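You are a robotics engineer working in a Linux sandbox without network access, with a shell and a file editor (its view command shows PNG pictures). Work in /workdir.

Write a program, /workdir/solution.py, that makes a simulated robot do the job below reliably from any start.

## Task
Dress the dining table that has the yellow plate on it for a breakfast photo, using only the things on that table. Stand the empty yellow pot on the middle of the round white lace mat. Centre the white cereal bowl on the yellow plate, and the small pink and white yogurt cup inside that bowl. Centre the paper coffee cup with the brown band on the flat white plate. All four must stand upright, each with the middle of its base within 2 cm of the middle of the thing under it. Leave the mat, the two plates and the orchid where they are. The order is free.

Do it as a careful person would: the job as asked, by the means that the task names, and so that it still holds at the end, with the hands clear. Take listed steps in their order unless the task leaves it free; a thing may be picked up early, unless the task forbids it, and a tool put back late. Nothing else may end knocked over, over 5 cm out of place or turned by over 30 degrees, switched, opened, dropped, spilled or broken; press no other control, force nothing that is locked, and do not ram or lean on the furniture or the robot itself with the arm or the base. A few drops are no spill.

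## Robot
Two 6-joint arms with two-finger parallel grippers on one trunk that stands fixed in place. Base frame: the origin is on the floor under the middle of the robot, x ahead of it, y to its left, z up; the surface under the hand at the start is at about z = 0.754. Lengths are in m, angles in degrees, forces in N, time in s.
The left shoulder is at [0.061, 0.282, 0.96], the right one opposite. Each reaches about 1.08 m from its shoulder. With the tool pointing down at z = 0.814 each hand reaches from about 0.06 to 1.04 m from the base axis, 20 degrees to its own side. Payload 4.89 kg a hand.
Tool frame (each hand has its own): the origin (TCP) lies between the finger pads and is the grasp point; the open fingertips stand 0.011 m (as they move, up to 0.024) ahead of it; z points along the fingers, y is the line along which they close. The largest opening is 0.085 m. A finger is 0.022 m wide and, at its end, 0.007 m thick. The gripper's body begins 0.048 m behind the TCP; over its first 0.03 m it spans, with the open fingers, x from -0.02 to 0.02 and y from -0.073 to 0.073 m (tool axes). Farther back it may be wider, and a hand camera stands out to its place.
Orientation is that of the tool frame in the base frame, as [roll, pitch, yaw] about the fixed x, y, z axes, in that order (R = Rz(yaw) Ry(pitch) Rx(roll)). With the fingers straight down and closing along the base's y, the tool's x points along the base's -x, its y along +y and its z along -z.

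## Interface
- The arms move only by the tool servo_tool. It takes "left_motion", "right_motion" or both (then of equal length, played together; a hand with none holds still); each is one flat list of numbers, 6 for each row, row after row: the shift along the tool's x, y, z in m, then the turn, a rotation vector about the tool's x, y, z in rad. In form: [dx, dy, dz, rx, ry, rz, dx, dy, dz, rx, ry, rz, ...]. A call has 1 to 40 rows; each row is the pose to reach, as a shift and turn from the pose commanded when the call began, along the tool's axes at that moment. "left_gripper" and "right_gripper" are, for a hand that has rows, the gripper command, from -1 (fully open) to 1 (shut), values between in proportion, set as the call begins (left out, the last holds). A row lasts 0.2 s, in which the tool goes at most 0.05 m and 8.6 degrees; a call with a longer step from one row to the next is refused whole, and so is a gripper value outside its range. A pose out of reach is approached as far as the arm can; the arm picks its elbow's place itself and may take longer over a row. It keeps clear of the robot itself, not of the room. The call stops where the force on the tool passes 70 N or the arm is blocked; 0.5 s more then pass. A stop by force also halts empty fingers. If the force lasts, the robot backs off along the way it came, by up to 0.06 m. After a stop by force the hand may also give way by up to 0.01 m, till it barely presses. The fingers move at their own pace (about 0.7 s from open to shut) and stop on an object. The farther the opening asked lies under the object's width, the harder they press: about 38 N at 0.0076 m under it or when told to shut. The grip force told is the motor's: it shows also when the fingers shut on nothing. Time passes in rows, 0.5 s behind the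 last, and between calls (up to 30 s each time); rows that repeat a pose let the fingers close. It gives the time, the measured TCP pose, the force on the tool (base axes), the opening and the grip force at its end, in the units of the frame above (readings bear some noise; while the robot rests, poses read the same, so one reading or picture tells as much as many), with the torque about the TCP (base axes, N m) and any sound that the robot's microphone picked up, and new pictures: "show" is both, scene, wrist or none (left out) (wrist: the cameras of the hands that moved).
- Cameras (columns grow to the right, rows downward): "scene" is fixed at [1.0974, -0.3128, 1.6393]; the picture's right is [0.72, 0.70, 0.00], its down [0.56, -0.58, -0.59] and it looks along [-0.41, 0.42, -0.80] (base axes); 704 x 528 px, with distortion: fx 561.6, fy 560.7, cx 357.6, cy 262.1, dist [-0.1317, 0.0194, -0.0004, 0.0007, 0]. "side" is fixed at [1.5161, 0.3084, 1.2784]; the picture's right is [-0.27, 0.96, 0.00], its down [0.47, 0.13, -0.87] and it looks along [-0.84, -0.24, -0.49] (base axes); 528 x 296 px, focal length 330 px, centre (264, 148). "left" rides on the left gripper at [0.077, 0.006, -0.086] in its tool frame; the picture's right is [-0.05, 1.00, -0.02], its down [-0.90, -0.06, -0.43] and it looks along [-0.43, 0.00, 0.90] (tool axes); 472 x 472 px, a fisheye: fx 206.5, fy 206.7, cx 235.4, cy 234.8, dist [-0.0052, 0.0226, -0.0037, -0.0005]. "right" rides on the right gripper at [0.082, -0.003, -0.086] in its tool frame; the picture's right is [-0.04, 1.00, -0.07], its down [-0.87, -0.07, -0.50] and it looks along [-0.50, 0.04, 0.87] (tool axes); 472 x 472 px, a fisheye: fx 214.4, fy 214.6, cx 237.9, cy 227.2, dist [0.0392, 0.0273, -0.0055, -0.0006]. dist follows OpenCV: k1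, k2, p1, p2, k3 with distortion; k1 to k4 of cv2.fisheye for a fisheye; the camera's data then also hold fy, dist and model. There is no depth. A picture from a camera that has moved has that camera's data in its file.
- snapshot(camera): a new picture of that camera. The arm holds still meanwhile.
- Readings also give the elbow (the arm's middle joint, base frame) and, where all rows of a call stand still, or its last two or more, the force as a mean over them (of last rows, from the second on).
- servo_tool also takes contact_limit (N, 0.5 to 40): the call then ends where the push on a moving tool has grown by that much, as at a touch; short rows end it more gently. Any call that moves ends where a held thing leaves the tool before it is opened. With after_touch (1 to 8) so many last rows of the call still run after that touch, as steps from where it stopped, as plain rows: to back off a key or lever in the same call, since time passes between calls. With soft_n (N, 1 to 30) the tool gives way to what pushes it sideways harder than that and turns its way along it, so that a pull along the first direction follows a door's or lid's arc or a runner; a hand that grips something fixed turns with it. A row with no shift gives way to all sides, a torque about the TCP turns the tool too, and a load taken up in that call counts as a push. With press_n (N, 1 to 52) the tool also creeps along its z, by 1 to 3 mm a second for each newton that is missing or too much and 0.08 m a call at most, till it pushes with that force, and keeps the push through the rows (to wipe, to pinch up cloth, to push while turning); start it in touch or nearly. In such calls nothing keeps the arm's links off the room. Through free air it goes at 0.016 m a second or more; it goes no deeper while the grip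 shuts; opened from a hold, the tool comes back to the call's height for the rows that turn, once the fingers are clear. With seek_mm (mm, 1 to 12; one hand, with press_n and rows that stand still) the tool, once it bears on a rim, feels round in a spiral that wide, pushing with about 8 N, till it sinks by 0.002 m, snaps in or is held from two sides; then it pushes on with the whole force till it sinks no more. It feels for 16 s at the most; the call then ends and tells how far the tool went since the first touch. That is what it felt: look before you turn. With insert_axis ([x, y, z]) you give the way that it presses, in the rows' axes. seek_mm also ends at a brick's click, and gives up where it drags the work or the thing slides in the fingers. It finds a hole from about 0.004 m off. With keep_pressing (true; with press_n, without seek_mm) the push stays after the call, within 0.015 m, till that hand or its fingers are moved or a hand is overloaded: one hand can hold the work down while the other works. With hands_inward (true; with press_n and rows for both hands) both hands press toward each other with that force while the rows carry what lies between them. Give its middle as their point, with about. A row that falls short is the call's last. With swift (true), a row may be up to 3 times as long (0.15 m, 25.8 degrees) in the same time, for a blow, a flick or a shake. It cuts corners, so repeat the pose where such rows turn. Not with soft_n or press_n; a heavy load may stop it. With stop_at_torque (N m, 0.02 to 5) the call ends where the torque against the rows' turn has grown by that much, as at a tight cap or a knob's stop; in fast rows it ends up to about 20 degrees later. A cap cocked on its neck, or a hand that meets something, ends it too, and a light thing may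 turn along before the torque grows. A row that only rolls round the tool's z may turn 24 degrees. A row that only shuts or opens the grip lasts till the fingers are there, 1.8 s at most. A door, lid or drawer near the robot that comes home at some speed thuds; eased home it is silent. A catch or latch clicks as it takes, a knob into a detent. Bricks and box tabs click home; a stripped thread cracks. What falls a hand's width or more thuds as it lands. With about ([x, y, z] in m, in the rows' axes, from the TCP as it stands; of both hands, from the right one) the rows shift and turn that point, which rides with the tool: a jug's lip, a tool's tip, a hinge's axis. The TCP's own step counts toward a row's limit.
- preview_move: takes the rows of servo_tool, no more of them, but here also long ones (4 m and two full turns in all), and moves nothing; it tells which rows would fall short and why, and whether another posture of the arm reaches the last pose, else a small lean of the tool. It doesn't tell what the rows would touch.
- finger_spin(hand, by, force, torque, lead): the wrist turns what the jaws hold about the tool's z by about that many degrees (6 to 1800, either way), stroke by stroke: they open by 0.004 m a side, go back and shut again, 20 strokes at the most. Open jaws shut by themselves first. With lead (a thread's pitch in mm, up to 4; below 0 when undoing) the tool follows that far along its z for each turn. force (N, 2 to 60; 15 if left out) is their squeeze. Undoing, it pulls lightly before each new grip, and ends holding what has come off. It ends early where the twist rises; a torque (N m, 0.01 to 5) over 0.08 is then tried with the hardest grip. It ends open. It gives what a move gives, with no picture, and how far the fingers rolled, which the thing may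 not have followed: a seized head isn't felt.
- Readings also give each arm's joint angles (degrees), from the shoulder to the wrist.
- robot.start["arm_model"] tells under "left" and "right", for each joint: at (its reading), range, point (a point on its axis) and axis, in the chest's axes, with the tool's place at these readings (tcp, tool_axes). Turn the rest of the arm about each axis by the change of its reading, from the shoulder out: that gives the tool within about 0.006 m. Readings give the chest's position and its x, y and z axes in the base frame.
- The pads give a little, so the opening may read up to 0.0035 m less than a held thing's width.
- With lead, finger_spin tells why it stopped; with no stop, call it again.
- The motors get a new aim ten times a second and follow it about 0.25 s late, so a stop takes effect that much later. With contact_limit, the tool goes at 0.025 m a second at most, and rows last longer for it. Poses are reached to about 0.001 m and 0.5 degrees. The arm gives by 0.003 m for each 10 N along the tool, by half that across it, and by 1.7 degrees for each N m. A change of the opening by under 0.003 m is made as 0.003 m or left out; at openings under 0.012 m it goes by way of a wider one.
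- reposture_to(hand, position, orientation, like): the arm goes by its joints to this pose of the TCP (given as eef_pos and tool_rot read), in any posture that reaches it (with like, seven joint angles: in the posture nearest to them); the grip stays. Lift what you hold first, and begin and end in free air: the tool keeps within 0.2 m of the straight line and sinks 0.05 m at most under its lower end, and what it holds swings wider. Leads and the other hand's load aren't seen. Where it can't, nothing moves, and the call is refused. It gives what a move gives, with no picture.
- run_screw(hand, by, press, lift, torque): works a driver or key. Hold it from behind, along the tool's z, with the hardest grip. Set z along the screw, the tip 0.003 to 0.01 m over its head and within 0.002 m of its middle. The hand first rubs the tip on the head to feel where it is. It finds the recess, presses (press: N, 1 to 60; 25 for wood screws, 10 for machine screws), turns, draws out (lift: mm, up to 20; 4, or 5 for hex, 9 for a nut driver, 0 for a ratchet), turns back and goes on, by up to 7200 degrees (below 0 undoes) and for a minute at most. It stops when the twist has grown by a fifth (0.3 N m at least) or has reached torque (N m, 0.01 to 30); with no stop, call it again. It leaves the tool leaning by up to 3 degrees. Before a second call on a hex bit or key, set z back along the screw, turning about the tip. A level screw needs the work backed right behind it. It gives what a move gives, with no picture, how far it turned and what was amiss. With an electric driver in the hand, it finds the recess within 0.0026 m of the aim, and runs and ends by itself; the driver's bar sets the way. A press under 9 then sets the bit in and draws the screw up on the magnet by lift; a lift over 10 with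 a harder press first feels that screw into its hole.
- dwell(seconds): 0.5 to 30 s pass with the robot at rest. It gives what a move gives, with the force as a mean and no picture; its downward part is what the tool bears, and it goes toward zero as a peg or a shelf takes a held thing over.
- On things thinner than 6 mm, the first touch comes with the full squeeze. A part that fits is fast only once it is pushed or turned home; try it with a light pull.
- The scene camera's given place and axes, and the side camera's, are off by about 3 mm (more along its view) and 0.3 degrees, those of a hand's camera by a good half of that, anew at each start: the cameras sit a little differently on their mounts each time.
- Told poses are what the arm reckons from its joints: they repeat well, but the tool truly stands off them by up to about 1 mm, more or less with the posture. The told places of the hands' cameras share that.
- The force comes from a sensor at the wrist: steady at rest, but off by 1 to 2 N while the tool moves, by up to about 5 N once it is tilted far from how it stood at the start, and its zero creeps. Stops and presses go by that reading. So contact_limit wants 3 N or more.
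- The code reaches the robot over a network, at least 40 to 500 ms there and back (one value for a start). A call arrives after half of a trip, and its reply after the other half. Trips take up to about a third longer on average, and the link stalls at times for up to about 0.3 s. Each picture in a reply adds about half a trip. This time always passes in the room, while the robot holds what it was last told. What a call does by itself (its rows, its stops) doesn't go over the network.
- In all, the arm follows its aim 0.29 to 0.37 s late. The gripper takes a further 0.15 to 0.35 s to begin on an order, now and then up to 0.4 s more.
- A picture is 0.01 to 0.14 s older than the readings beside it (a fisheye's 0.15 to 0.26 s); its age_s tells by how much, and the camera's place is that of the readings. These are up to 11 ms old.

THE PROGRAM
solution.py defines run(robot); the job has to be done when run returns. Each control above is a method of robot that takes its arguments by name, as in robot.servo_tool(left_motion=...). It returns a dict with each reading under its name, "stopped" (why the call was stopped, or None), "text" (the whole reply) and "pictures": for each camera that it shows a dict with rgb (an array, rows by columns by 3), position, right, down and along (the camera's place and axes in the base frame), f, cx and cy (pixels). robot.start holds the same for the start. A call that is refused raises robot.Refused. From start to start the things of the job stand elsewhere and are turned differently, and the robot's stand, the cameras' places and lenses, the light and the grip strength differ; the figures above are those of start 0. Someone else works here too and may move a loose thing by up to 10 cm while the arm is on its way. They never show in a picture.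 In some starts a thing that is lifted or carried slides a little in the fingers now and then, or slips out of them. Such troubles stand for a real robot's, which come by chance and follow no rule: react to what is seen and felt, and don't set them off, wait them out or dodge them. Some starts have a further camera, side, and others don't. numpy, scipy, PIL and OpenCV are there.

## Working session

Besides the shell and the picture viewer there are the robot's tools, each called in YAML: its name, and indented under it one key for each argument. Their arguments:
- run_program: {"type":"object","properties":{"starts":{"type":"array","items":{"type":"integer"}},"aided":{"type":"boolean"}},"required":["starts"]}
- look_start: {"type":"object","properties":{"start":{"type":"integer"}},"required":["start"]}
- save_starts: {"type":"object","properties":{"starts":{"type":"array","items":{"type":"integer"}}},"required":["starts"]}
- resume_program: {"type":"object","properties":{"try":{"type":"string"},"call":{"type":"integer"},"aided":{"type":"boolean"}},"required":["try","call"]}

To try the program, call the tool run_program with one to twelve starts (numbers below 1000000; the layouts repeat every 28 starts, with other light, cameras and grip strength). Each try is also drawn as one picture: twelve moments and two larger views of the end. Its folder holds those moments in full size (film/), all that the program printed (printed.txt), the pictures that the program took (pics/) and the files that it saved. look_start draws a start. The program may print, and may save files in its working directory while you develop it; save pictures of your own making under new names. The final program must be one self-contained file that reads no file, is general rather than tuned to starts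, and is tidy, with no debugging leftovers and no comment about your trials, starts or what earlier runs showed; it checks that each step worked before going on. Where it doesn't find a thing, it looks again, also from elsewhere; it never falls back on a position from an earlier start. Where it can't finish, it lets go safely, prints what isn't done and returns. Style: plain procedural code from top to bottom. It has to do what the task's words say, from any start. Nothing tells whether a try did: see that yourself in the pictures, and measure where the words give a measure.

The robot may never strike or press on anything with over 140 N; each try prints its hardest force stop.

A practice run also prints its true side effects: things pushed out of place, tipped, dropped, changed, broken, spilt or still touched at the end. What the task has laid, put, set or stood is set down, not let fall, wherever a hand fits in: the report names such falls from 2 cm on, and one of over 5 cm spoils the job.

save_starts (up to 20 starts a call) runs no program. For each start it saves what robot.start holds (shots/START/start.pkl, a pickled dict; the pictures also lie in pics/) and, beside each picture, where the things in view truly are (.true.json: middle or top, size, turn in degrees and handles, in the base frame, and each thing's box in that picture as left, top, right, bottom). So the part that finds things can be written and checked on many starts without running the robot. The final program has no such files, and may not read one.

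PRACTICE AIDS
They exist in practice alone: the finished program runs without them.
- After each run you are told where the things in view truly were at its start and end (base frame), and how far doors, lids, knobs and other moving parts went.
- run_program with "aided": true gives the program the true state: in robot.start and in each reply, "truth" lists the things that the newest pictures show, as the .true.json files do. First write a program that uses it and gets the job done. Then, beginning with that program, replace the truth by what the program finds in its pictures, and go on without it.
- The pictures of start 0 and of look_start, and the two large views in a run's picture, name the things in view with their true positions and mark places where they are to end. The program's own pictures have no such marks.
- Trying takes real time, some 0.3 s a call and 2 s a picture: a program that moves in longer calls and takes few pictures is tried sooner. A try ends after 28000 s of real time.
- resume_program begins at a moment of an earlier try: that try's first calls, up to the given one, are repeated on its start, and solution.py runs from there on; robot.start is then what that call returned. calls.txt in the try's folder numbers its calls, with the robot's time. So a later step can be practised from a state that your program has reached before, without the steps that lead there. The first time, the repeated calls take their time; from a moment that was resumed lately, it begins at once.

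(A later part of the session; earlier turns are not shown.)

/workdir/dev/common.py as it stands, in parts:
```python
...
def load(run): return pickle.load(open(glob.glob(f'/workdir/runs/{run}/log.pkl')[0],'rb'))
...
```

```bash
cd /workdir && grep -n "yogurt" runs/059_start164/trace.txt | head -3; awk '/\*\* yogurt/{f=1} f{print} /\*\* pot/{if(f)exit}' runs/059_start164/trace.txt | cut -c1-220 | head -70; ls runs/059_start164 runs/059_start164/pics | head -30
```

```text
83:** yogurt ('left', (90, -10, 0, 0))
121:    inhand yogurt [ 3.  1. -1.] [ 0. -0.] 0.76 err [0. 0. 0.]
126:    inhand yogurt [-0.  1. -0.] [0. 0.] 0.76 err [0. 0. 0.]
** yogurt ('left', (90, -10, 0, 0))
  fingers left 0.085 0.0853 0.1 [0.0, 1.2, -1.2] 
  move left True t 85.0 [0.874 0.372 0.947] err [ 0.  1. -2.] F [-0.7, -0.3, -0.5] op 0.0853 0.0 
look 19 ['left']
    yell:0.89 whit:0.88 mat:0.93 bowl:0.93 pot:0.81 cup:0.83 yogu:0.80
  move left True t 88.0 [0.872 0.373 0.856] err [ 1. -0.  0.] F [-0.2, -0.6, -0.1] op 0.0853 0.1 
look 20 ['left']
    yell:0.88 whit:0.88 mat:0.91 bowl:0.92 pot:0.81 cup:0.84 yogu:0.84
  move left True t 92.7 [0.883 0.373 0.797] err [-0. -0.  0.] F [-0.6, -0.3, -0.5] op 0.0853 0.1 
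look 21 ['left']
    yell:-1.00 whit:-1.00 mat:-1.00 bowl:-1.00 pot:-1.00 cup:-1.00 yogu:0.85
  fingers left 0.07 0.0706 0.1 [-0.5, -0.4, -0.7] 
  fingers left 0.08 0.0803 0.0 [-0.7, -0.2, -0.7] 
  fingers left 0.069 0.0691 0.0 [-0.7, -0.3, -0.7] 
  fingers left 0.079 0.0792 0.0 [-0.4, -0.1, -0.6] 
  fingers left 0.068 0.0684 0.2 [-0.6, -0.2, -0.5] 
  fingers left 0.078 0.0785 0.0 [-0.8, -0.4, -0.7] 
  fingers left 0.067 0.0673 0.1 [-0.5, -0.4, -0.6] 
  fingers left 0.077 0.077 0.1 [-0.5, -0.3, -0.9] 
  fingers left 0.066 0.067 1.3 [-0.5, -0.1, -0.4] 
  fingers left 0.076 0.0763 0.1 [-0.5, -0.1, -0.9] 
  fingers left 0.065 0.0652 0.0 [0.1, 0.1, -0.9] stopped in row 3 (left hand): the held thing left the tool; the commanded pose is now the measured one
  fingers left 0.075 0.0752 0.1 [0.1, 0.2, -0.6] 
  fingers left 0.064 0.0644 0.1 [0.1, 0.2, -0.8] 
  fingers left 0.074 0.0742 0.1 [0.1, 0.3, -0.9] 
  fingers left 0.063 0.0637 1.7 [0.3, 0.1, -0.7] 
  fingers left 0.073 0.0734 0.1 [0.2, 0.4, -0.9] 
  fingers left 0.062 0.0637 0.1 [0.1, -0.1, -0.5] stopped in row 3 (left hand): the held thing left the tool; the commanded pose is now the measured one
** t 126.2 HEARD crack
  fingers left 0.072 0.0724 0.1 [-0.1, -0.2, -0.6] 
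  fingers left 0.061 0.0616 0.0 [0.1, -0.1, -0.5] 
  fingers left 0.071 0.0716 0.0 [0.1, 0.0, -0.4] 
  fingers left 0.06 0.0612 0.8 [0.3, -0.1, -0.3] 
  fingers left 0.07 0.0698 0.0 [0.0, 0.0, -0.6] 
  fingers left 0.059 0.0605 4.9 [0.1, 0.1, 0.4] 
** sq True 0.0605 4.9
  move left True t 139.2 [0.883 0.373 0.816] err [-0.  0. -1.] F [-0.4, 0.1, -1.6] op 0.0605 4.5 
look 22 ['left']
    inhand yogurt [ 3.  1. -1.] [ 0. -0.] 0.76 err [0. 0. 0.]
    yell:-1.00 whit:-1.00 mat:-1.00 bowl:0.91 pot:-1.00 cup:-1.00 yogu:0.76
  move left True t 141.6 [0.883 0.373 0.828] err [0. 0. 0.] F [0.1, -0.1, -1.9] op 0.0605 4.9 
  move left True t 144.0 [0.845 0.318 0.828] err [ 0. -0. -0.] F [0.0, 0.3, -1.8] op 0.0605 4.4 
look 23 ['left']
    inhand yogurt [-0.  1. -0.] [0. 0.] 0.76 err [0. 0. 0.]
    yell:-1.00 whit:-1.00 mat:-1.00 bowl:0.92 pot:-1.00 cup:-1.00 yogu:0.76
  move left True t 146.7 [0.845 0.318 0.866] err [ 0.  0. -0.] F [0.1, -0.1, -1.7] op 0.0605 4.4 
  move left True t 149.2 [0.807 0.264 0.866] err [-0. -0.  0.] F [0.2, 0.7, -1.4] op 0.0605 5.0 
look 24 ['left']
    inhand yogurt [0. 0. 0.] [ 0. -0.] 0.78 err [0. 0. 0.]
    yell:-1.00 whit:-1.00 mat:-1.00 bowl:0.91 pot:-1.00 cup:-1.00 yogu:0.78
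  move left True t 152.3 [0.769 0.209 0.866] err [-0. -0.  1.] F [0.0, 0.3, -1.7] op 0.0605 4.2 
look 25 ['left']
    inhand yogurt [ 0. -1.  0.] [-0. -0.] 0.79 err [0. 0. 0.]
    yell:-1.00 whit:-1.00 mat:-1.00 bowl:0.89 pot:-1.00 cup:-1.00 yogu:0.79
  move left False t 157.9 [0.768 0.209 0.796] err [ 0.  0. 10.] F [0.2, 0.0, 0.0] op 0.0605 4.6 stopped in row 20 (left hand): the force on the tool changed by as much as was asked; the 
  fingers left 0.0705 0.0709 0.0 [0.1, 0.4, -0.5] 
  move left True t 161.3 [0.77  0.209 0.801] err [-0. -0.  1.] F [0.0, -0.3, -0.4] op 0.0709 0.1 
  fingers left 0.085 0.085 0.0 [0.0, 0.0, -0.4] 
  move left True t 165.1 [0.765 0.209 0.83 ] err [-1.  0. -0.] F [0.0, -0.3, -0.6] op 0.085 0.1 
look 26 ['left']
    yell:-1.00 whit:-1.00 mat:-1.00 bowl:-1.00 pot:-1.00 cup:-1.00 yogu:0.73
  fingers left 0.085 0.085 0.1 [0.2, 0.1, -0.6] 
  move left True t 170.2 [0.754 0.21  0.889] err [ 0. -0.  0.] F [-0.1, 0.0, -0.7] op 0.085 0.2 
  move left True t 172.1 [0.754 0.21  0.947] err [ 0. -0. -0.] F [0.1, -0.3, -1.3] op 0.085 0.0 
look 27 ['left']
    yell:0.86 whit:0.92 mat:0.87 bowl:0.94 pot:0.87 cup:0.85 yogu:0.79
** pot ('right', (255, 20, 180, 0))
runs/059_start164:
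calls.txt
film
film.png
log.pkl
pics
printed.txt
solution.py
trace.txt

runs/059_start164/pics:
000_left.json
000_left.png
000_right.json
000_right.png
000_scene.json
000_scene.png
000_side.json
000_side.png
006_scene.json
006_scene.png
007_left.json
007_left.png
009_scene.json
009_scene.png
010_left.json
010_left.png
012_scene.json
012_scene.png
013_left.json
```

```bash
cd /workdir && python3 - <<'EOF'
import glob,re
for d in sorted(glob.glob('runs/05[89]_*')):
    L=open(d+'/trace.txt').read().split('\n')
    strong=[l for l in L if l.startswith('** sq')][0].split()[-1]
    on=False; out=[]
    for l in L:
        if l.startswith('** yogurt'): on=True; out=[]
        if on and l.startswith('  fingers'):
            p=l.split(); out.append((float(p[2]),float(p[3]),float(p[4])))
        if on and l.startswith('** sq'):
            on=False
            print(d[-3:],strong,' '.join('%.1f/%.1f:%.1f'%(a*1e3,b*1e3,c) for a,b,c in out[1::2]))
EOF
```

```text
143 62.1 71.0/71.1:0.0 70.5/70.3:0.1 70.0/70.3:0.1 69.5/69.3:0.1 69.0/69.3:0.1 68.5/68.3:0.1 68.0/68.3:0.1 67.5/67.2:0.0 67.0/67.2:0.1 66.5/66.5:0.0 66.0/66.5:0.1 65.5/65.5:1.5 65.0/65.5:1.5 64.5/65.1:2.4
144 46.0 70.3/70.3:0.0 69.3/69.3:0.2 68.3/68.3:0.1 67.3/67.3:0.0 66.3/66.3:1.7 65.3/66.3:2.3 64.3/65.7:6.0
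145 35.3 69.9/70.3:0.0 68.9/69.3:0.0 67.9/68.9:0.6 66.9/68.9:1.6 65.9/67.5:4.8
146 53.6 70.7/71.1:0.0 69.7/70.3:0.1 68.7/69.2:0.1 67.7/68.4:0.0 66.7/67.3:0.0 65.7/66.5:0.7 64.7/66.1:5.1
147 42.9 70.2/69.9:0.1 69.2/69.2:0.2 68.2/68.9:2.0 67.2/68.9:3.1 66.2/68.1:6.3
148 88.9 70.9/71.2:0.2 70.4/70.4:0.1 69.9/70.4:0.0 69.4/69.2:0.1 68.9/69.2:0.3 68.4/68.4:0.0 67.9/68.4:0.1 67.4/67.2:0.0 66.9/67.2:0.1 66.4/67.2:0.0 65.9/66.4:2.0
149 26.9 70.2/70.0:0.1 69.2/69.3:0.0 68.2/68.3:0.1 67.2/68.0:1.6 66.2/67.3:1.0 65.2/67.7:5.8
150 75.7 70.3/70.5:0.1 69.8/70.5:0.1 69.3/69.2:0.1 68.8/69.2:0.1 68.3/68.4:0.2 67.8/68.4:0.1 67.3/67.6:0.1 66.8/67.6:0.6 66.3/67.1:2.7
151 28.1 70.0/70.4:0.2 69.0/69.2:0.1 68.0/68.4:0.0 67.0/67.6:1.0 66.0/70.0:0.0 65.0/66.4:5.5
152 18.6 70.2/70.1:0.0 69.2/69.1:1.0 68.2/68.8:1.4 67.2/68.8:2.8 66.2/68.8:3.2 65.2/68.5:5.9
153 78.8 69.9/70.3:0.0 69.4/69.3:0.1 68.9/69.3:0.0 68.4/68.3:0.0 67.9/68.3:0.1 67.4/67.3:0.1 66.9/67.3:0.1 66.4/66.7:1.7 65.9/66.7:0.8 65.4/66.3:3.3
154 29.4 70.7/71.0:0.1 69.7/69.9:0.1 68.7/69.2:0.3 67.7/68.4:0.6 66.7/67.3:0.0 65.7/67.0:1.4 64.7/66.2:4.0 63.7/66.2:5.7
154 29.4 70.2/70.3:0.2 69.2/69.2:0.6 68.2/68.4:0.4 67.2/68.4:2.4 66.2/68.1:4.6 65.2/67.7:5.3 64.2/67.3:8.6
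155 94.5 70.6/71.2:0.1 70.1/69.9:0.0 69.6/69.9:0.0 69.1/69.3:0.1 68.6/68.9:0.0 68.1/68.0:0.0 67.6/68.0:0.2 67.1/66.8:0.0 66.6/67.2:0.1 66.1/65.9:0.7 65.6/65.9:0.2 65.1/65.5:2.0
155 94.5 70.7/71.2:0.0 70.2/69.9:0.1 69.7/69.9:0.0 69.2/69.3:0.1 68.7/69.3:0.1 68.2/68.0:0.0 67.7/68.5:0.0 67.2/67.2:0.3 66.7/67.2:0.1 66.2/66.4:0.4 65.7/66.4:0.1 65.2/65.5:0.4 64.7/65.1:2.9
156 83.9 70.0/70.4:0.1 69.5/69.1:0.1 69.0/69.1:0.1 68.5/68.8:1.7 68.0/68.8:1.3 67.5/68.8:3.1
157 87.4 70.3/70.4:0.1 69.8/70.4:0.0 69.3/69.3:0.1 68.8/69.3:0.0 68.3/68.4:0.2 67.8/68.4:0.0 67.3/67.1:0.1 66.8/67.1:0.0 66.3/66.9:2.0
158 59.1 69.8/69.8:0.0 69.3/69.1:0.0 68.8/69.1:0.0 68.3/69.1:0.0 67.8/68.0:0.0 67.3/68.0:0.2 66.8/67.3:0.9 66.3/67.0:3.1
159 72.7 70.1/70.0:0.1 69.6/70.0:0.1 69.1/69.2:0.1 68.6/69.2:0.1 68.1/68.0:0.0 67.6/68.3:0.1 67.1/67.5:1.6 66.6/67.2:3.4
160 38.5 70.4/70.0:0.0 69.4/69.2:0.0 68.4/68.0:0.0 67.4/67.2:0.1 66.4/66.0:0.0 65.4/66.0:2.2 64.4/65.6:3.4 63.4/65.2:6.0
161 87.4 70.4/70.6:0.1 69.9/70.6:0.0 69.4/69.0:0.0 68.9/69.0:0.1 68.4/68.3:0.1 67.9/68.3:0.0 67.4/67.1:0.1 66.9/67.1:0.0 66.4/66.3:0.1 65.9/66.3:0.2 65.4/65.5:2.9
162 94.2 70.3/70.7:0.3 69.8/69.9:0.1 69.3/69.9:0.0 68.8/68.8:0.1 68.3/68.8:0.1 67.8/68.1:0.3 67.3/68.1:0.3 66.8/67.0:0.0 66.3/67.0:0.1 65.8/66.2:0.6 65.3/65.5:2.6
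163 49.9 70.4/70.3:0.0 69.4/69.2:0.0 68.4/68.4:0.1 67.4/67.3:0.0 66.4/66.9:1.6 65.4/66.5:2.8 64.4/65.7:6.9
164 41.3 70.0/70.6:0.1 69.0/69.1:0.0 68.0/68.4:0.2 67.0/67.3:0.1 66.0/67.0:1.3 65.0/65.2:0.0 64.0/64.4:0.1 63.0/63.7:1.7 62.0/63.7:0.1 61.0/61.6:0.0 60.0/61.2:0.8 59.0/60.5:4.9
165 49.4 70.5/70.5:0.0 69.5/69.1:0.2 68.5/68.3:0.0 67.5/67.5:1.2 66.5/67.5:2.8 65.5/66.7:8.4
166 54.1 69.9/70.3:0.0 68.9/69.1:0.0 67.9/68.4:0.1 66.9/67.2:0.1 65.9/66.5:0.0 64.9/66.0:2.1 63.9/64.8:9.6
```

```bash
cd /workdir && cat dev/show.py | head -50; sed -n '95,135p' runs/059_start164/calls.txt | cut -c1-200
```

```text
import sys; sys.path.insert(0,'dev')
from common import *
from mont import mont
import clean as M
L=load(sys.argv[1]); ims=[]
for a in sys.argv[2:]:
    k,n=a.split(':'); e=L[int(k)]; V=views_of(e,M); t=e['truth'].get(n)
    st=e['state']; p=np.array(t['centre']) if t else st['things'][n][:3]
    m,sup=M.fit_standing(st,V,n,p); q=M.confidence(sup); o=M.other_models(st,n)
    print(a,round(q,2),m.round(3),t and (t['centre'],t['tilt']),[(x[0] if isinstance(x[0],str) else x[0]['camera'],x[1],round(float(x[2]),2)) for x in sup])
    ims+=[crop(M,v,n,m,o,size=230) for v in V]
cv2.imwrite('dev/v.png',mont(ims,6,230))
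95 133.8 s servo_tool
96 135.7 s servo_tool
97 137.5 s servo_tool
98 139.2 s servo_tool
99 139.4 s snapshot
100 139.7 s snapshot
101 141.6 s servo_tool
102 144.0 s servo_tool
103 144.2 s snapshot
104 144.5 s snapshot
105 146.7 s servo_tool
106 149.2 s servo_tool
107 149.4 s snapshot
108 149.7 s snapshot
109 152.3 s servo_tool
110 152.5 s snapshot
111 152.8 s snapshot
112 157.9 s servo_tool
113 159.8 s servo_tool
114 161.3 s servo_tool
115 163.2 s servo_tool
116 165.1 s servo_tool
117 165.3 s snapshot
118 165.6 s snapshot
119 167.7 s servo_tool
120 170.2 s servo_tool
121 172.1 s servo_tool
122 172.3 s snapshot
123 172.6 s snapshot
124 179.2 s servo_tool
125 181.4 s servo_tool
126 185.5 s servo_tool
127 185.7 s snapshot
128 186.0 s snapshot
129 188.2 s servo_tool
130 188.4 s snapshot
131 188.8 s snapshot
132 190.0 s snapshot
133 190.3 s snapshot
134 194.1 s servo_tool
135 196.0 s servo_tool
```

```bash
cd /workdir && python3 - <<'EOF'
import sys; sys.path.insert(0,'dev')
import pickle,cv2,numpy as np
L=pickle.load(open('runs/059_start164/log.pkl','rb'))
ims=[]
for k in (21,22,23):
    e=L[k]; im=cv2.imdecode(e['pics']['left']['png'],1)[...,::-1]
    print(k,e['state']['things']['yogurt'].round(4),e['state']['now']['left_eef_pos'],e['state']['now']['left_tool_rot'],e['state']['table'])
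    ims.append(cv2.resize(im[170:400,120:350],(520,520),interpolation=cv2.INTER_CUBIC))
cv2.imwrite('dev/v.png',np.hstack(ims))
EOF
```

```text
21 [ 0.8831  0.3728  0.7482  0.0351  0.0612  0.     -0.    ] [0.8828, 0.3726, 0.7977] [-180.0, 9.9, -179.6] 0.7473645787793473
22 [0.8826 0.3731 0.766  0.035  0.0615 0.     0.    ] [0.883, 0.3726, 0.8154] [180.0, 10.1, -179.7] 0.7473645787793473
23 [ 0.8482  0.3194  0.7774  0.035   0.0615  0.002  -0.    ] [0.8453, 0.3178, 0.828] [180.0, 10.1, -179.7] 0.7473645787793473
```

View /workdir/dev/v.png

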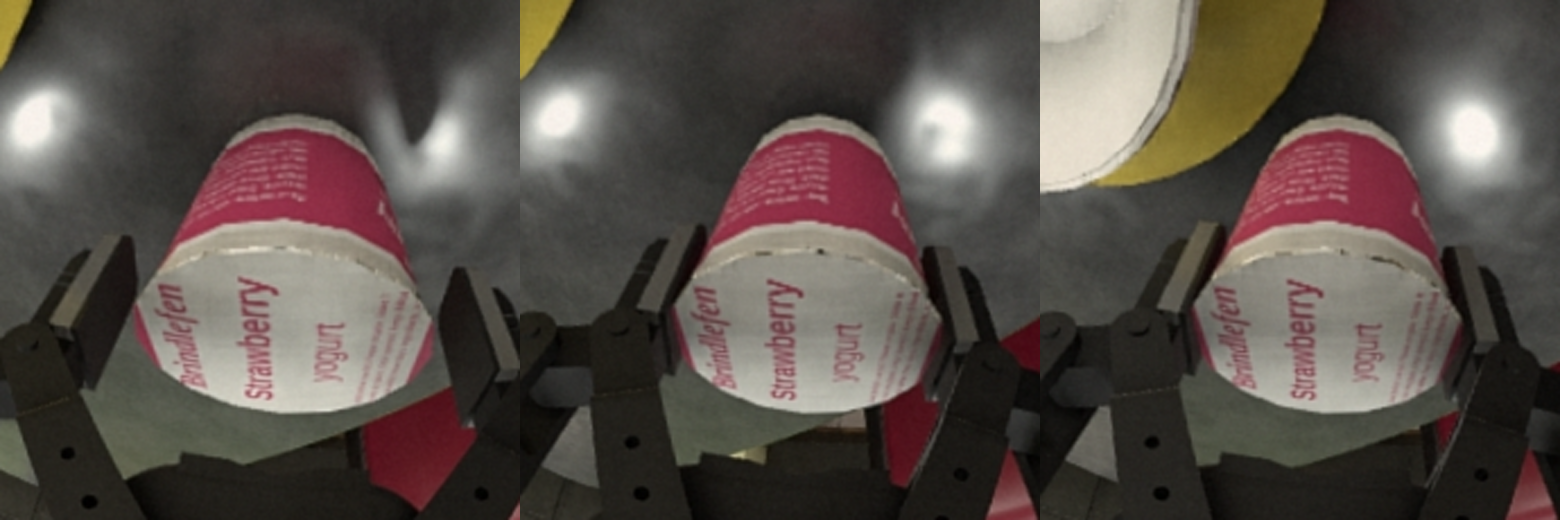

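```bash
cd /workdir && python3 - <<'EOF'
import glob,re,os
n=0
for d in sorted(glob.glob('runs/*')):
    if not os.path.exists(d+'/trace.txt'): continue
    L=open(d+'/trace.txt').read().split('\n')
    sq=[l for l in L if l.startswith('** sq')]
    strong=sq[0].split()[-1] if sq else '?'
    on=False; out=[]
    for l in L:
        if l.startswith('** yogurt'): on=True; out=[]; g=l[10:]; bad=False
        if on and 'HEARD' in l: out.append('HEARD'); bad=True
        if on and l.startswith('  fingers'):
            p=l.split(); s='left the tool' in l; bad|=s
            out.append('%.1f/%.1f:%.1f%s'%(float(p[2])*1e3,float(p[3])*1e3,float(p[4]),'L' if s else ''))
        if on and l.startswith('** sq'):
            on=False; n+=1
            if bad: print(d[5:],strong,g,' '.join(out[-12:]))
print(n)
EOF
for f in dev/x[1-6].py; do echo "== $f"; head -c 900 $f; done
```

```text
032_start102 22.7 ('left', (270, 0, 180)) 85.0/85.1:0.0 67.4/67.2:0.1 85.0/85.1:0.0 66.0/66.4:0.7 85.0/85.1:0.1 64.6/65.5:1.6L 85.0/85.1:0.1 63.2/65.2:3.7 85.0/84.8:0.1 61.8/64.7:6.6
032_start103 51.5 ('left', (90, -10, 0)) 85.0/85.1:0.1 67.3/67.6:1.3 85.0/85.1:0.0 65.9/66.7:0.6L 85.0/85.1:0.1 64.5/65.5:4.9
032_start106 23.8 ('left', (75, -20, 0)) 85.0/84.8:0.0 67.3/68.4:0.7L 85.0/85.2:0.1 65.9/67.6:3.7
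032_start108 89.1 ('left', (90, 0, 0)) 67.3/67.6:1.0 85.0/85.1:0.1 65.9/66.1:0.0L HEARD 85.0/85.1:0.1 64.5/65.4:0.0 85.0/85.1:0.2 63.1/63.1:0.1 85.0/85.1:0.1 61.7/61.9:0.0 85.0/85.1:0.0 60.3/60.8:3.8
048_start125 33.0 ('left', (135, 0, 0, 0)) 85.0/85.1:0.0 70.1/70.0:0.1 85.1/85.1:0.0 68.6/69.3:0.0 83.6/84.2:0.1 67.1/67.3:0.7 82.1/82.5:0.2 65.6/66.7:1.2L 80.6/80.9:0.0 64.1/66.3:4.7 79.1/78.9:0.0 62.6/65.7:9.8
048_start129 27.4 ('left', (90, -10, 0, 0)) 85.0/85.3:0.0 70.4/70.5:0.0 85.4/85.3:0.1 68.9/69.2:0.0 83.9/84.5:0.1 67.4/67.6:1.5 82.4/82.4:0.0 65.9/69.7:2.2L 80.9/81.1:0.1 64.4/66.8:7.2
054_start132 27.7 ('left', (120, -10, 0, 0)) 78.1/78.5:0.1 67.1/67.2:0.1 77.1/77.2:0.1 66.1/66.8:0.9 76.1/76.8:0.1 65.1/66.5:4.1L 75.1/75.1:0.1 64.1/66.0:4.1 74.1/74.4:0.1 63.1/66.0:4.9 73.1/73.2:0.0 62.1/65.5:7.2
054_start133 30.9 ('left', (135, 10, 0, 0)) 79.2/79.2:0.1 68.2/68.4:0.0 78.2/78.5:0.0 67.2/67.3:0.2 77.2/77.1:0.0 66.2/66.3:0.2 76.2/76.4:0.1 65.2/65.9:1.1 75.2/76.0:0.0 64.2/65.9:3.2L 74.2/74.5:0.1 63.2/65.5:5.9
057_start133 31.4 ('left', (135, 10, 0, 0)) 79.2/79.2:0.0 68.2/68.4:0.0 78.2/78.5:0.0 67.2/67.3:0.1 77.2/77.1:0.1 66.2/66.3:0.4 76.2/76.4:0.1 65.2/65.9:1.6 75.2/75.6:0.0 64.2/65.5:3.7L 74.2/74.5:0.0 63.2/65.5:5.0
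058_start145 35.3 ('left', (300, -10, 180, 0)) 85.0/85.1:0.1 69.9/70.3:0.0 79.9/80.5:0.0 68.9/69.3:0.0 78.9/79.1:0.0 67.9/68.9:0.6 77.9/78.8:0.1 66.9/68.9:1.6L 76.9/76.6:0.1 65.9/67.5:4.8
058_start149 26.9 ('left', (285, 0, 180, 0)) 85.0/85.1:0.1 70.2/70.0:0.1 80.2/79.9:0.0 69.2/69.3:0.0 79.2/79.2:0.1 68.2/68.3:0.1 78.2/77.9:0.1 67.2/68.0:1.6 77.2/77.5:0.0 66.2/67.3:1.0L 76.2/75.9:0.1 65.2/67.7:5.8
058_start151 28.1 ('left', (135, 0, 0, 0)) 85.0/85.2:0.0 70.0/70.4:0.2 80.0/80.4:0.1 69.0/69.2:0.1 79.0/79.2:0.0 68.0/68.4:0.0 78.0/78.4:0.1 67.0/67.6:1.0 77.0/77.6:0.0 66.0/70.0:0.0L 76.0/76.8:0.0 65.0/66.4:5.5
058_start154 29.4 ('left', (135, 0, 0, 0)) 79.7/79.9:0.0 68.7/69.2:0.3 78.7/79.2:0.1 67.7/68.4:0.6 77.7/78.4:0.1 66.7/67.3:0.0 76.7/77.3:0.1 65.7/67.0:1.4L 75.7/75.5:0.1 64.7/66.2:4.0 74.7/75.1:0.1 63.7/66.2:5.7
059_start164 41.3 ('left', (90, -10, 0, 0)) 64.0/64.4:0.1 74.0/74.2:0.1 63.0/63.7:1.7 73.0/73.4:0.1 62.0/63.7:0.1L HEARD 72.0/72.4:0.1 61.0/61.6:0.0 71.0/71.6:0.0 60.0/61.2:0.8 70.0/69.8:0.0 59.0/60.5:4.9
87
== dev/x1.py
def run(robot):
    s=mk(robot); p=tool_pose(s,'left'); out=[]
    for k in range(12):
        out+=[fing(s,.063,5),wait(s)]; fing(s,.085)
        move(s,'left',(p[0],Rotation.from_euler('z',(k+1)*4,degrees=True).as_matrix()@p[1]))
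    print(*out)
== dev/x2.py
def snap(robot):
    robot.snapshot(camera='right'); r=robot.snapshot(camera='scene'); t=[t for t in r['truth'] if 'paper' in t['name']][0]
    return f"{t['centre']} {t['yaw']} {t['tilt']}"
def run(robot):
    s=mk(robot); print(snap(robot))
    for o in (.013,.022,.035,.05): print(fing(s,o,3,'right'),s['now']['right_force'],snap(robot))
    p=tool_pose(s,'right')
    for d in (.01,.02,.03): move(s,'right',shifted(p,-d*p[1][:,2]),.05); print(d,s['now']['right_force'],snap(robot))
== dev/x3.py
def ytruth(robot):
    r=robot.snapshot(camera='side'); t=[t for t in r['truth'] if 'yog' in t['name']][0]
    return np.r_[t['centre'][:2],t['foot_top_z'][0],.035,.062,0,0],t['yaw']
def run(robot):
    s=mk(robot); p=tool_pose(s,'left'); rng=np.random.default_rng(SEED); y=p[1][:,1]
    a0=np.degrees(np.arctan2(y[1],y[0]))
    a0=min((a0,a0+180),key=lambda a:np.linalg.norm(grasp_pose('yogurt',np.r_[0,0,0,.035,.062,0,0],a,0,0)[1]-p[1]))
    for c in CONF:
        out=[]; GRIPS['yogurt']['depth']=c['d']; GRIPS['yogurt']['lean']=c.get('lean',0)
        for k in range(c.get('n',20)):
            if k%c.get('snap',7)==0: m,yaw=ytruth(robot)
            a=yaw+rng.uniform(*c.get('az',(0,36))); a=a0+(a-a0+18)%36-18; off=rng.normal(0,.0012,3)
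            pose=grasp_pose('yogurt',m,a,c.get('p',-10),0); off=off+pose[1]@c.get('off',[0,0,0]); pose=shifted(pose,off)
            if k==0:
              == dev/x4.py
def ytruth(robot):
    r=robot.snapshot(camera='side'); t=[t for t in r['truth'] if 'yog' in t['name']][0]
    return np.r_[t['centre'][:2],t['foot_top_z'][0],.035,.062,0,0],t['yaw']
def run(robot):
    s=mk(robot); p=tool_pose(s,'left'); rng=np.random.default_rng(SEED); y=p[1][:,1]
    a0=np.degrees(np.arctan2(y[1],y[0])); heard=[]
    class R:
        def servo_tool(self,**k):
            r=robot.servo_tool(**k); heard.append('crack' in r['text']); return r
    s['robot']=R()
    a0=min((a0,a0+180),key=lambda a:np.linalg.norm(grasp_pose('yogurt',np.r_[0,0,0,.035,.062,0,0],a,0,0)[1]-p[1]))
    c=CONF; out=[]; GRIPS['yogurt']['depth']=c['d']; first=c['first']
    for k in range(c['n']):
        if k%3==0: m,yaw=ytruth(robot)
        a=a0+rng.uniform(-18,18); off=rng.normal(0,.0012,3)
        pose=shifted(grasp_pose('yogurt',m,a,c['p'],0),off)
        move(s,'left',pose,.1); ev=''; f0=s['== dev/x5.py
def ytruth(robot):
    r=robot.snapshot(camera='side'); t=[t for t in r['truth'] if 'yog' in t['name']][0]
    return np.r_[t['centre'][:2],t['foot_top_z'][0],.035,.062,0,0],t['yaw']
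def run(robot):
    s=mk(robot); p=tool_pose(s,'left'); y=p[1][:,1]
    a0=np.degrees(np.arctan2(y[1],y[0]))
    a0=min((a0,a0+180),key=lambda a:np.linalg.norm(grasp_pose('yogurt',np.r_[0,0,0,.035,.062,0,0],a,0,0)[1]-p[1]))
    m,yaw=ytruth(robot); z0=m[2]
    for rel in CONF['rel']:
      a=a0+((rel-(a0-yaw))+18)%36-18
      for d in CONF['ds']:
        GRIPS['yogurt']['depth']=d
        pose=grasp_pose('yogurt',m,a,0,0)
        if d==CONF['ds'][0]: move(s,'left',shifted(pose,UP*d),.1)
        ok=move(s,'left',pose,.05,contact_limit=4); f0=s['now']['left_force'][2]
        for o in .0705-.0005*np.arange(22):
            r=fing(s,o)
            if s['now']['left_grip_force']>CONF['f'] or '!' in r: break
    == dev/x6.py
def tr(robot,h,key):
    r=robot.snapshot(camera=h); t=[t for t in r['truth'] if key in t['name']][0]
    return f"{t['centre']} yaw {t['yaw']} tilt {t['tilt']}"
def run(robot):
    s=mk(robot); h=CONF['h']; p=tool_pose(s,h); print(p[0],p[1].round(2).tolist(),tr(robot,h,CONF['key']))
    for step in CONF['steps']:
        if isinstance(step,float): r=fing(s,step,3,h)
        else: r=step; move(s,h,rolled(shifted(p,p[1]@np.array(step[:3])/1000),step[3] if len(step)>3 else 0),step[4] if len(step)>4 else .08)
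        print(r,s['now'][h+'_force'],tr(robot,h,CONF['key']))
```

```bash
cd /workdir && cat dev/x.sh dev/x_base.py; cat dev/x4.py | tail -18; for d in runs/*; do if [ ! -f $d/trace.txt ] && grep -q "^CONF" $d/solution.py 2>/dev/null; then echo "== $d $(grep '^CONF' $d/solution.py | cut -c1-260)"; head -c 700 $d/printed.txt; echo; fi; done | head -c 16000
```

```text
x () 
{ 
    echo "SEED=$1; CONF=$2" > /tmp/c.py;
    sh dev/build.sh dev/x_base.py /tmp/c.py dev/x3.py
}
y(){ echo "SEED=$1; CONF=$2" > /tmp/c.py; sh dev/build.sh dev/x_base.py /tmp/c.py dev/x4.py; }
z(){ echo "CONF=$1" > /tmp/c.py; sh dev/build.sh dev/x_base.py /tmp/c.py dev/x6.py; }

def mk(robot):
    return {"robot": robot, "now": robot.start, "asked": OPEN}
def fing(state,o,rows=3,hand='left'):
    r=state['now']=state['robot'].servo_tool(**{hand+'_motion':[0.]*6*rows,hand+'_gripper':1-2*o/OPEN})
    return f"{o*1000:.1f}>{r[hand+'_opening']*1000:.1f}/{r[hand+'_grip_force']}{'!' if r['stopped'] else ''}"
def wait(state,hand='left'):
    r=state['now']=state['robot'].dwell(seconds=.5)
    return f"({r[hand+'_opening']*1000:.1f}/{r[hand+'_grip_force']})"
    c=CONF; out=[]; GRIPS['yogurt']['depth']=c['d']; first=c['first']
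    for k in range(c['n']):
        if k%3==0: m,yaw=ytruth(robot)
        a=a0+rng.uniform(-18,18); off=rng.normal(0,.0012,3)
        pose=shifted(grasp_pose('yogurt',m,a,c['p'],0),off)
        move(s,'left',pose,.1); ev=''; f0=s['now']['left_force'][2]
        for o in first-c['step']*np.arange(15):
            r=fing(s,o); ev+='!'*('!' in r)
            if s['now']['left_grip_force']>c['f'] or any(heard): break
            fing(s,min(OPEN,o+c['back']),1)
        if not any(heard):
            move(s,'left',shifted(pose,UP*.008),.05); move(s,'left',shifted(pose,[-.03,.03,.008]),.15); move(s,'left',shifted(pose,UP*.008),.15)
            r+=f"L{s['now']['left_force'][2]-f0:.1f}/{s['now']['left_grip_force']}"
            move(s,'left',shifted(pose,-UP*.004),.03); r+=f"P{s['now']['left_force'][2]-f0:.1f}"
        out.append(f'{round((a-yaw)%36)}:{ev}{r}'); yy=pose[1][:2,1]; m[:2]+=yy*(yy@off[:2])
        fing(s,.085,1); pass
        if any(heard) or o<.0637: break
    print(c,'CRACK' if any(heard) else 'ok',k+1,*out)
== runs/053_start108 CONF=dict(rel=[2,18],ds=[.008,.02,.026,.031,.036],f=.7)
2 0.008 True 68.5>68.8/1.8 Fz 0.6 lifted 14 grip 1.2 None
2 0.02 True 68.5>68.8/1.5 Fz 0.2 lifted 14 grip 1.0 None
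2 0.026 True 66.5>66.9/2.2 Fz 0.4 lifted 13 grip 1.7 None
2 0.031 True 68.0>68.0/0.8 Fz 0.3 lifted 6 grip 0.3 None
2 0.036 True 70.5>70.3/3.9 Fz 4.7 lifted 0 grip 0.2 None
18 0.008 True 65.0>65.4/1.9 Fz 0.2 lifted 14 grip 2.0 None
18 0.02 True 65.0>65.4/1.5 Fz 0.1 lifted 14 grip 0.9 None
18 0.026 True 67.0>67.3/0.8 Fz -0.1 lifted 0 grip 0.3 None
18 0.031 True 67.5>68.4/0.8 Fz 3.0 lifted 0 grip 0.2 None
18 0.036 True 70.5>71.1/6.0 Fz 3.8 lifted 0 grip 0.1 None

== runs/055_start137 CONF=dict(h='right',key='coffee',steps=[.0129,.035,(0,0,-8),(0,0,-16),(0,0,-24)])
[0.664  0.0415 0.8767] [[-0.97, -0.25, 0.05], [-0.26, 0.96, -0.11], [-0.02, -0.11, -0.99]] [0.674, 0.003, 0.819] yaw -165.0 tilt 1
12.9>12.8/0.1 [-0.1, -0.6, 0.4] [0.67, -0.002, 0.82] yaw -177.0 tilt 3
35.0>34.7/0.1 [0.2, -0.3, 0.3] [0.662, -0.007, 0.822] yaw 163.0 tilt 6
(0, 0, -8) [-0.9, 0.1, -0.2] [0.654, 0.002, 0.827] yaw 144.0 tilt 9
(0, 0, -16) [-0.2, -1.0, 0.0] [0.655, 0.003, 0.836] yaw 144.0 tilt 9
(0, 0, -24) [0.1, -0.3, -0.1] [0.653, 0.003, 0.843] yaw 143.0 tilt 9

== runs/056_start137 CONF=dict(h='right',key='coffee',steps=[.0129,(0,0,5),(0,0,10),.024,(0,0,0),.0129,(0,0,0,25),(0,0,0,-25),(0,0,0),.035,(0,0,-16)])
[0.664  0.0415 0.8767] [[-0.97, -0.25, 0.05], [-0.26, 0.96, -0.11], [-0.02, -0.11, -0.99]] [0.674, 0.003, 0.819] yaw -165.0 tilt 1
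12.9>12.8/0.1 [0.3, -0.3, 0.4] [0.67, -0.002, 0.82] yaw -177.0 tilt 3
(0, 0, 5) [0.5, 0.0, 0.4] [0.676, -0.001, 0.819] yaw -164.0 tilt 0
(0, 0, 10) [-0.2, 0.3, 0.8] [0.676, -0.001, 0.819] yaw -164.0 tilt 0
24.0>23.9/0.1 [-0.1, -0.1, 0.7] [0.676, -0.001, 0.819] yaw -164.0 tilt 0
(0, 0, 0) [0.1, -0.3, 0.0] [0.676, -0.001, 0.819] yaw -164.0 tilt 0
12.9>12.8/0.0 [-0.1, -0.3, 0.2] [0.676, -0.001, 0.819] yaw -164.0 tilt 0
(0, 0, 0, 25) [-0.6, -0.7, 0.5] [0.673, 0.003, 0.819] yaw -166.0 tilt 0
(0, 0, 0, -25) [-0.3, 0.0, 0.4] [0.676, 0.004, 0.819] yaw -162.0 tilt 0
(0, 0
```

```bash
cd /workdir && for d in runs/*; do if grep -q "^SEED" $d/solution.py 2>/dev/null; then echo "== $d"; cut -c1-520 $d/printed.txt | head -6; fi; done | head -c 14000; sed -n 12,40p dev/x3.py
```

```text
== runs/015_start7
-0.004 -10 [0.063] CRACK 1 (4, '71.2/1.8!') [-0.7  0.8  2.1] 4:71.2/1.8!
== runs/016_start12
-0.004 -10 [0.063] ok 40 (18, '64.7/7.1') [-0.4 -3.2  0.1] 1:66.3/23.1 2:66.7/19.7 4:66.3/18.7 5:66.3/18.4 6:66.3/18.8 13:65.5/11.7 14:65.5/9.7 16:65.1/9.3 17:65.1/7.1 18:64.7/7.4 18:64.7/7.9 20:65.5/9.6 21:65.5/9.0 23:65.9/10.7 25:66.3/12.5 28:66.3/17.9 32:66.3/18.8 33:66.3/22.7 34:66.7/19.1 35:66.3/22.9
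0.002 -10 [0.063] CRACK 11 (20, '62.8/0.0!') [-3.1 -1.5 -0. ] 1:66.3/22.5 1:66.7/18.2 1:66.7/19.2 6:66.3/18.7 8:65.9/17.2 13:65.9/10.3 18:64.7/7.3 20:62.8/0.0! 20:65.5/8.5 22:65.5/8.9 34:66.7/18.7
== runs/017_start7
{'d': -0.009, 'o': [0.063], 'az': (14, 22)} CRACK  1 (16, '63.2/0.2!') [ 1.1 -0.5  2.8] 16:63.2/0.2!
== runs/018_start7
{'d': 0.0, 'o': [0.06], 'az': (14, 22)} CRACK  2 (15, '60.0/3.9!') [ 0.2 -2.4  0.3] 15:60.0/3.9! 15:62.8/23.7
== runs/019_start7
{'d': 0.0, 'o': [0.067], 'az': (-4, 4)} ok  20 (33, '67.2/0.1') [-0.1 -2.   2.3] 1:68.0/12.4 2:67.2/0.0 2:67.2/0.0 2:67.6/13.2 3:67.2/0.1 3:67.2/0.1 3:68.4/7.6 4:67.2/0.0 4:67.2/0.1 4:67.6/12.4 4:68.4/5.9 33:67.2/0.0 33:67.2/0.1 34:67.2/0.0 34:67.2/0.0 34:67.2/0.4 35:67.2/0.1 35:68.0/11.0 36:67.2/0.0 36:67.6/0.1!
{'d': 0.0, 'o': [0.0655], 'az': (14, 22)} ok  20 (19, '66.0/0.0') [0.3 0.3 0.6] 15:65.2/0.0 15:65.2/0.1 15:66.0/0.0 16:65.2/0.1 16:65.2/0.1 17:65.2/0.0 17:66.0/0.1 17:66.0/0.4 18:65.2/0.0 18:65.2/0.0 18:65.2/0.1 18:66.4/0.0 19:66.0/0.0 19:66.0/0.0 20:66.0/0.2 20:66.0/0.6 20:66.4/0.1 21:65.2/0.1 22:66.0/0.1 22:66.4/0.3
== runs/020_start7
{'d': 0.0, 'o': [0.068], 'push': 0.004, 'n': 14} ok  14 (13, '68.4/0.3/F0>0.2') [ 1.4 -0.5  0.8] 1:69.2/3.0/F0>4.7 2:68.8/2.7/F0>5.4 2:69.2/2.5/F0>4.9 13:68.4/0.3/F0>0.2 14:68.4/0.2/F-0>0.6 16:68.4/0.0/F0>-0.1 16:68.4/0.0/F0>0.2 18:68.4/0.0/F0>0.2 20:68.4/0.1/F0>0.2 24:68.4/0.0/F0>-0.1 29:68.8/1.0/F-0>2.7 29:68.8/1.7/F-0>3.0 29:68.8/1.7/F0>2.4 31:68.8/2.3/F0>3.9
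{'d': 0.0, 'o': [0.067], 'push': 0.004, 'n': 14} ok  14 (31, '67.6/14.4/F2>8.4') [-1.  -0.9 -0.9] 0:68.0/10.4/F1>8.3 4:67.6/13.3/F1>6.6 9:68.0/2.4/F0>4.2 14:67.6/2.0/F-0>0.9 17:67.2/0.1/F-0>0.3 20:67.2/0.1/F-0>0.1 25:67.6/1.4/F-0>0.9 26:67.6/3.1/F1>3.6 29:68.0/3.1/F0>4.1 30:67.6/10.2/F1>7.1 31:67.6/13.2/F1>7.3 31:67.6/14.4/F2>8.4 33:68.4/6.0/F1>6.9 36:68.0/11.6/F1>8.3
{'d': 0.0, 'o': [0.066], 'push': 0.004, 'n': 14} ok  14 (26, '66.4/0.1/F-1>-0.2') [-0.3 -0.7  0.8] 0:67.6/15.3/F1>8.4 1:66.4/0.0/F-0>0.3 2:66.4/0.3/F-1>-0.3 8:66.4/0.0/F-0>-0.1 8:66.4/0.2!/F0>0.1 14:66.4/0.0/F-0>-0.4 15:66.4/0.1/F-0>0.0 19:66.4/0.2/F-0>-0.2 21:66.8/1.9/F-0>1.0 22:66.4/0.0/F-0>0.0 25:67.2/3.0/F-0>4.9 26:66.4/0.1/F-1>-0.2 31:67.2/13.7/F1>8.8 32:67.6/12.5/F1>8.1
{'d': 0.0, 'o': [0.065], 'push': 0.004, 'n': 14} ok  14 (4, '65.6/0.8/F-0>0.0') [ 0.2  1.5 -1.6] 1:65.6/0.8/F-1>1.2 2:65.6/1.2/F-1>0.8 4:65.6/0.8/F-0>0.0 7:65.2/0.1/F-0>-0.1 9:65.2/0.0/F-0>0.0 11:65.2/0.1/F-1>0.1 18:65.2/0.0/F-0>-0.1 18:65.2/0.1/F-0>-0.3 22:65.2/0.2/F-1>-0.4 25:65.2/0.1/F-1>-0.1 28:65.2/0.1/F-1>-0.2 33:65.6/0.8/F-0>1.3 34:65.6/1.4/F-1>1.4 35:65.6/0.6/F-1>1.4
== runs/021_start7
{'d': 0.004, 'o': [0.063], 'p': -40, 'n': 25} CRACK  5 (31, '63.2/0.1!') [-2.6  0.8  0. ] 2:66.4/24.6 19:64.4/11.9 24:65.6/18.6 30:66.0/22.6 31:63.2/0.1!
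== runs/022_start7
{'d': 0.019, 'o': [0.063], 'p': 0, 'n': 25} CRACK  14 (14, '63.2/0.1!') [-0.7 -0.2 -0.8] 0:66.4/31.6 1:66.4/30.3 7:66.4/21.3 8:66.0/22.9 9:66.0/21.1 11:65.6/18.4 14:63.2/0.1! 23:65.2/10.9 23:66.0/20.1 27:65.6/22.2 29:66.0/28.6 31:66.0/27.8 32:66.4/23.9 36:66.4/29.1
== runs/023_start7
{'d': -0.003, 'o': [0.063], 'p': 0, 'n': 25} ok  25 (16, '63.2/0.0') [ 0.3 -0.8  0.7] 1:64.0/2.2 4:63.6/2.2 6:63.6/0.6 9:63.2/0.1 10:63.2/0.5 12:63.2/43.8 16:63.2/0.0 16:63.2/0.0 18:63.2/0.1 20:63.2/0.1 27:63.6/1.2 33:64.0/2.7 35:64.0/2.4
== runs/024_start7
{'d': 0.004, 'p': -10, 'n': 30, 'step': 0.001, 'back': 0.004, 'f': 2.4} CRACK 6 4:!64.0>64.4/12.6L-2.6/12.1 32:64.0>64.4/11.1L-2.4/11.0 5:64.0>64.4/11.2L-2.8/11.0 33:64.0>64.8/9.9L-2.6/10.0 26:64.0>64.4/3.1L-1.9/3.4 12:!63.0>63.6/0.1!
== runs/025_start14
{'d': 0.004, 'p': -10, 'n': 30, 'step': 0.001, 'back': 0.004, 'f': 2.4} CRACK 3 23:66.0>67.2/2.7L-1.3/2.7 15:66.0>66.4/3.4L-2.0/3.4 24:!!63.0>66.8/0.3!
== runs/026_start12
{'d': -0.004, 'o': [0.063], 'p': -10, 'n': 30, 'snap': 1} ok  30 (15, '65.5/9.5') [-0.8 -1.2 -0.7] 0:66.3/23.3 2:66.7/20.1 6:66.3/18.4 9:65.9/17.7 11:65.9/11.7 12:65.9/11.4 15:65.5/8.8 16:65.1/10.1 18:64.7/7.7 20:65.1/9.6 27:65.9/17.6 28:65.9/17.7 30:66.3/17.9 31:66.3/19.3 35:66.7/19.4
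== runs/027_start7
{'d': -0.004, 'o': [0.063], 'p': -10, 'n': 40, 'snap': 100, 'warm': 2} CRACK  1 (18, '63.6/1.6!') [-0.7  0.4  1.7] 18:63.6/1.6!
== runs/030_start7
{'d': -0.005, 'p': -10, 'n': 30, 'first': 0.067, 'step': 0.0015, 'back': 0.02, 'f': 2.4} CRACK 7 31:67.0>67.6/11.9L-2.3/11.4 7:67.0>67.6/12.3L-3.0/11.4 31:67.0>68.0/11.3L-2.9/10.7 1:67.0>68.4/7.7L-2.3/7.0 20:65.5>66.4/4.4L-2.0/3.1 34:!64.0>64.8/11.3L-2.9/10.8 33:!64.0>64.4/0.0!
== runs/031_start14
{'d': -0.005, 'p': -10, 'n': 30, 'first': 0.067, 'step': 0.0015, 'back': 0.02, 'f': 2.4} ok 30 14:65.5>66.8/7.0L-3.2/6.1 26:67.0>68.0/4.7L-1.4/4.6 14:65.5>66.4/5.8L-3.2/5.4 20:65.5>66.8/3.8L-1.7/3.2 3:67.0>68.7/6.5L-2.5/7.0 17:64.0>65.7/7.3L-2.0/7.1 16:64.0>65.2/7.4L-2.8/6.3 8:67.0>68.0/5.5L-1.5/4.3 29:67.0>68.5/6.6L-2.9/6.4 23:67.0>67.6/4.2L-2.8/3.2 2:67.0>68.7/6.6L-3.4/6.5 31:67.0>68.5/7.2L-3.3/7.0 10:67.0>68.0/4.0L-2.1/3.0 3:67.0>68.7/6.8L-2.1/6.1 28:67.0>68.0/5.3L-2.7/4.7 12:67.0>68.0/3.1L-1.8/1.8 0:67.0>68.7/7
== runs/036_start7
0 stopped in row 7 ( 63.2/0.0
{'d': -0.004, 'o': [0.063], 'p': -10, 'n': 25} CRACK  1 (18, '63.2/0.0') [-0.7  0.4  1.7] 18:63.2/0.0
== runs/037_start7
1 stopped in row 8 ( 63.2/0.0
{'d': -0.001, 'o': [0.063], 'p': -10, 'n': 25} CRACK  2 (11, '63.2/0.0') [-0.7 -0.6 -0.6] 11:63.2/0.0 18:64.4/12.7
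== runs/038_start108
{'d': 0.019, 'p': 0, 'n': 25, 'first': 0.067, 'step': 0.0015, 'back': 0.02, 'f': 3} CRACK 1 35:!67.0>66.9/0.1!
== runs/039_start7
{'d': 0.019, 'p': 0, 'n': 25, 'first': 0.067, 'step': 0.0015, 'back': 0.02, 'f': 3} CRACK 2 24:65.5>66.8/5.9L-2.4/5.6 24:!65.5>66.0/0.1!
== runs/042_start108
{'d': -0.002, 'p': 0, 'n': 24, 'first': 0.0692, 'step': 0.0005, 'back': 0.005, 'f': 1.4} ok 24 30:68.2>68.8/1.7L-1.5/1.6P1.1 18:65.2>66.1/2.1L-1.6/2.1P2.7 27:67.7>68.0/2.4L-1.2/2.4P3.0 10:66.7>67.6/2.0L-1.4/1.9P2.1 30:68.2>68.8/2.1L-1.5/2.2P2.1 20:66.2>66.9/1.6L-1.4/1.7P1.2 13:66.2>67.3/3.2L-1.9/2.0P0.1 8:67.2>68.0/2.9L-1.8/2.2P1.2 29:68.2>68.8/2.4L-2.2/1.6P1.4 16:65.7>66.1/2.4L-0.7/1.5P1.2 5:67.7>68.0/2.9L-1.0/2.4P2.6 6:67.2>68.0/3.6L0.2/2.3P0.6 33:68.2>68.8/2.0L-1.3/2.0P2.3 36:68.2>68.8/2.9L-0.8/1.9P2.8 5:68.2>68
== runs/043_start7
{'d': -0.002, 'p': 0, 'n': 24, 'first': 0.0692, 'step': 0.0005, 'back': 0.005, 'f': 1.4} ok 15 19:65.2>66.0/2.4L-0.3/2.5P5.3 7:68.2>68.8/2.3L-0.9/1.8P0.8 16:66.2>66.8/2.1L-0.3/1.6P3.8 1:68.7>69.2/2.9L-0.9/2.5P5.0 20:65.2>66.0/2.3L-1.5/2.4P0.7 10:67.7>68.0/2.6L-0.4/2.6P5.1 2:68.2>69.2/3.0L-1.1/2.4P0.0 33:68.7>69.2/2.9L-0.9/2.6P4.8 18:65.2>65.6/2.6L-0.9/2.6P3.0 2:68.7>69.2/3.3L-1.3/3.0P4.9 27:67.7>68.0/2.2L-1.3/3.1P2.1 28:!65.2>66.0/2.6L-1.3/2.2P5.1 10:65.2>66.0/3.1L-0.7/2.6P0.6 13:64.7>65.2/3.9L-1.0/3.2P5.1 18:63.7>
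== runs/050_start108
{'d': 0.008, 'first': 0.0705, 'n': 18, 'p': 0, 'step': 0.0005, 'f': 1.7, 'back': 0.005} ok 3 5:67.5>68.0/3.3L-1.2/3.1P3.2 3:68.0>68.4/1.9L-1.6/2.2P1.8 17:64.5>65.4/2.5L-1.5/2.5P2.3
== runs/051_start108
{'d': 0.008, 'first': 0.0695, 'n': 24, 'p': 0, 'step': 0.0005, 'f': 1.7, 'back': 0.005} ok 24 26:67.5>67.6/1.9L-1.4/1.7P1.3 22:65.5>66.1/2.3L-2.1/2.3P-0.3 6:68.5>68.8/2.3L-1.3/1.6P2.6 17:65.5>65.7/1.8L-0.4/1.3P1.9 20:66.5>66.9/1.9L-0.4/0.0P-0.3 27:66.5>66.9/1.8L-1.8/1.5P-0.2 27:67.5>68.0/2.4L-1.3/2.1P1.6 3:68.5>68.8/2.2L-1.1/1.2P1.8 5:68.5>68.8/2.5L-2.0/1.5P2.5 10:67.5>67.6/1.8L-0.5/1.7P1.8 24:66.5>67.3/2.9L-1.1/2.1P3.6 36:68.0>68.8/2.2L-0.3/2.3P3.7 28:67.5>68.0/2.9L-0.5/1.7P3.4 14:66.5>66.9/1.8L-0.3/1.7P2.2 17:65.
== runs/052_start108
{'d': 0.008, 'first': 0.069, 'n': 30, 'p': 0, 'step': 0.0005, 'f': 2.5, 'back': 0.005} CRACK 1 14:!65.5>65.7/0.5!
            a=yaw+rng.uniform(*c.get('az',(0,36))); a=a0+(a-a0+18)%36-18; off=rng.normal(0,.0012,3)
            pose=grasp_pose('yogurt',m,a,c.get('p',-10),0); off=off+pose[1]@c.get('off',[0,0,0]); pose=shifted(pose,off)
            if k==0:
                for _ in range(c.get('warm',0)): fing(s,.08); fing(s,.085)
            move(s,'left',pose,.1); r=''; crack=False
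            for o in c['o']:
                if 'rows' in c:
                    rows=np.array(c['rows'],float).ravel().tolist()
                    n=s['now']=robot.servo_tool(left_motion=rows,left_gripper=1-2*o/OPEN); r=f"{n['left_opening']*1000:.1f}/{n['left_grip_force']}"
                    crack|='crack' in n['text']
                    if n['stopped']: print(k,n['stopped'][:18],r)
                    move(s,'left',pose,.05)
                else: r=fing(s,o)[5:]
                crack|='crack' in s['now']['text']
            if 'push' in c:
                f0=s['now']['left_force'][2]
                n=s['now']=robot.servo_tool(left_motion=np.outer([.25,.5,.75,1,1,1],[0,0,c['push'],0,0,0]).ravel().tolist()); crack|='crack' in n['text']
                r+=f"/F{f0:.0f}>{n['left_force'][2]:.1f}"
            out.append((round((a-yaw)%36),r)); yy=pose[1][:2,1]; m[:2]+=yy*(yy@off[:2])
            fing(s,.085,1); late=float(r.split('/')[1].strip('!'))<3 and not crack; crack|=late
            if crack: break
        print({k:v for k,v in c.items() if k!='rows'},'CRACK' if crack else 'ok','(silent)'*late,k+1,out[-1],(off@pose[1]*1000).round(1),' '.join(f'{a}:{r}' for a,r in sorted(out)[::1+len(out)//21]))
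        if crack: break
```

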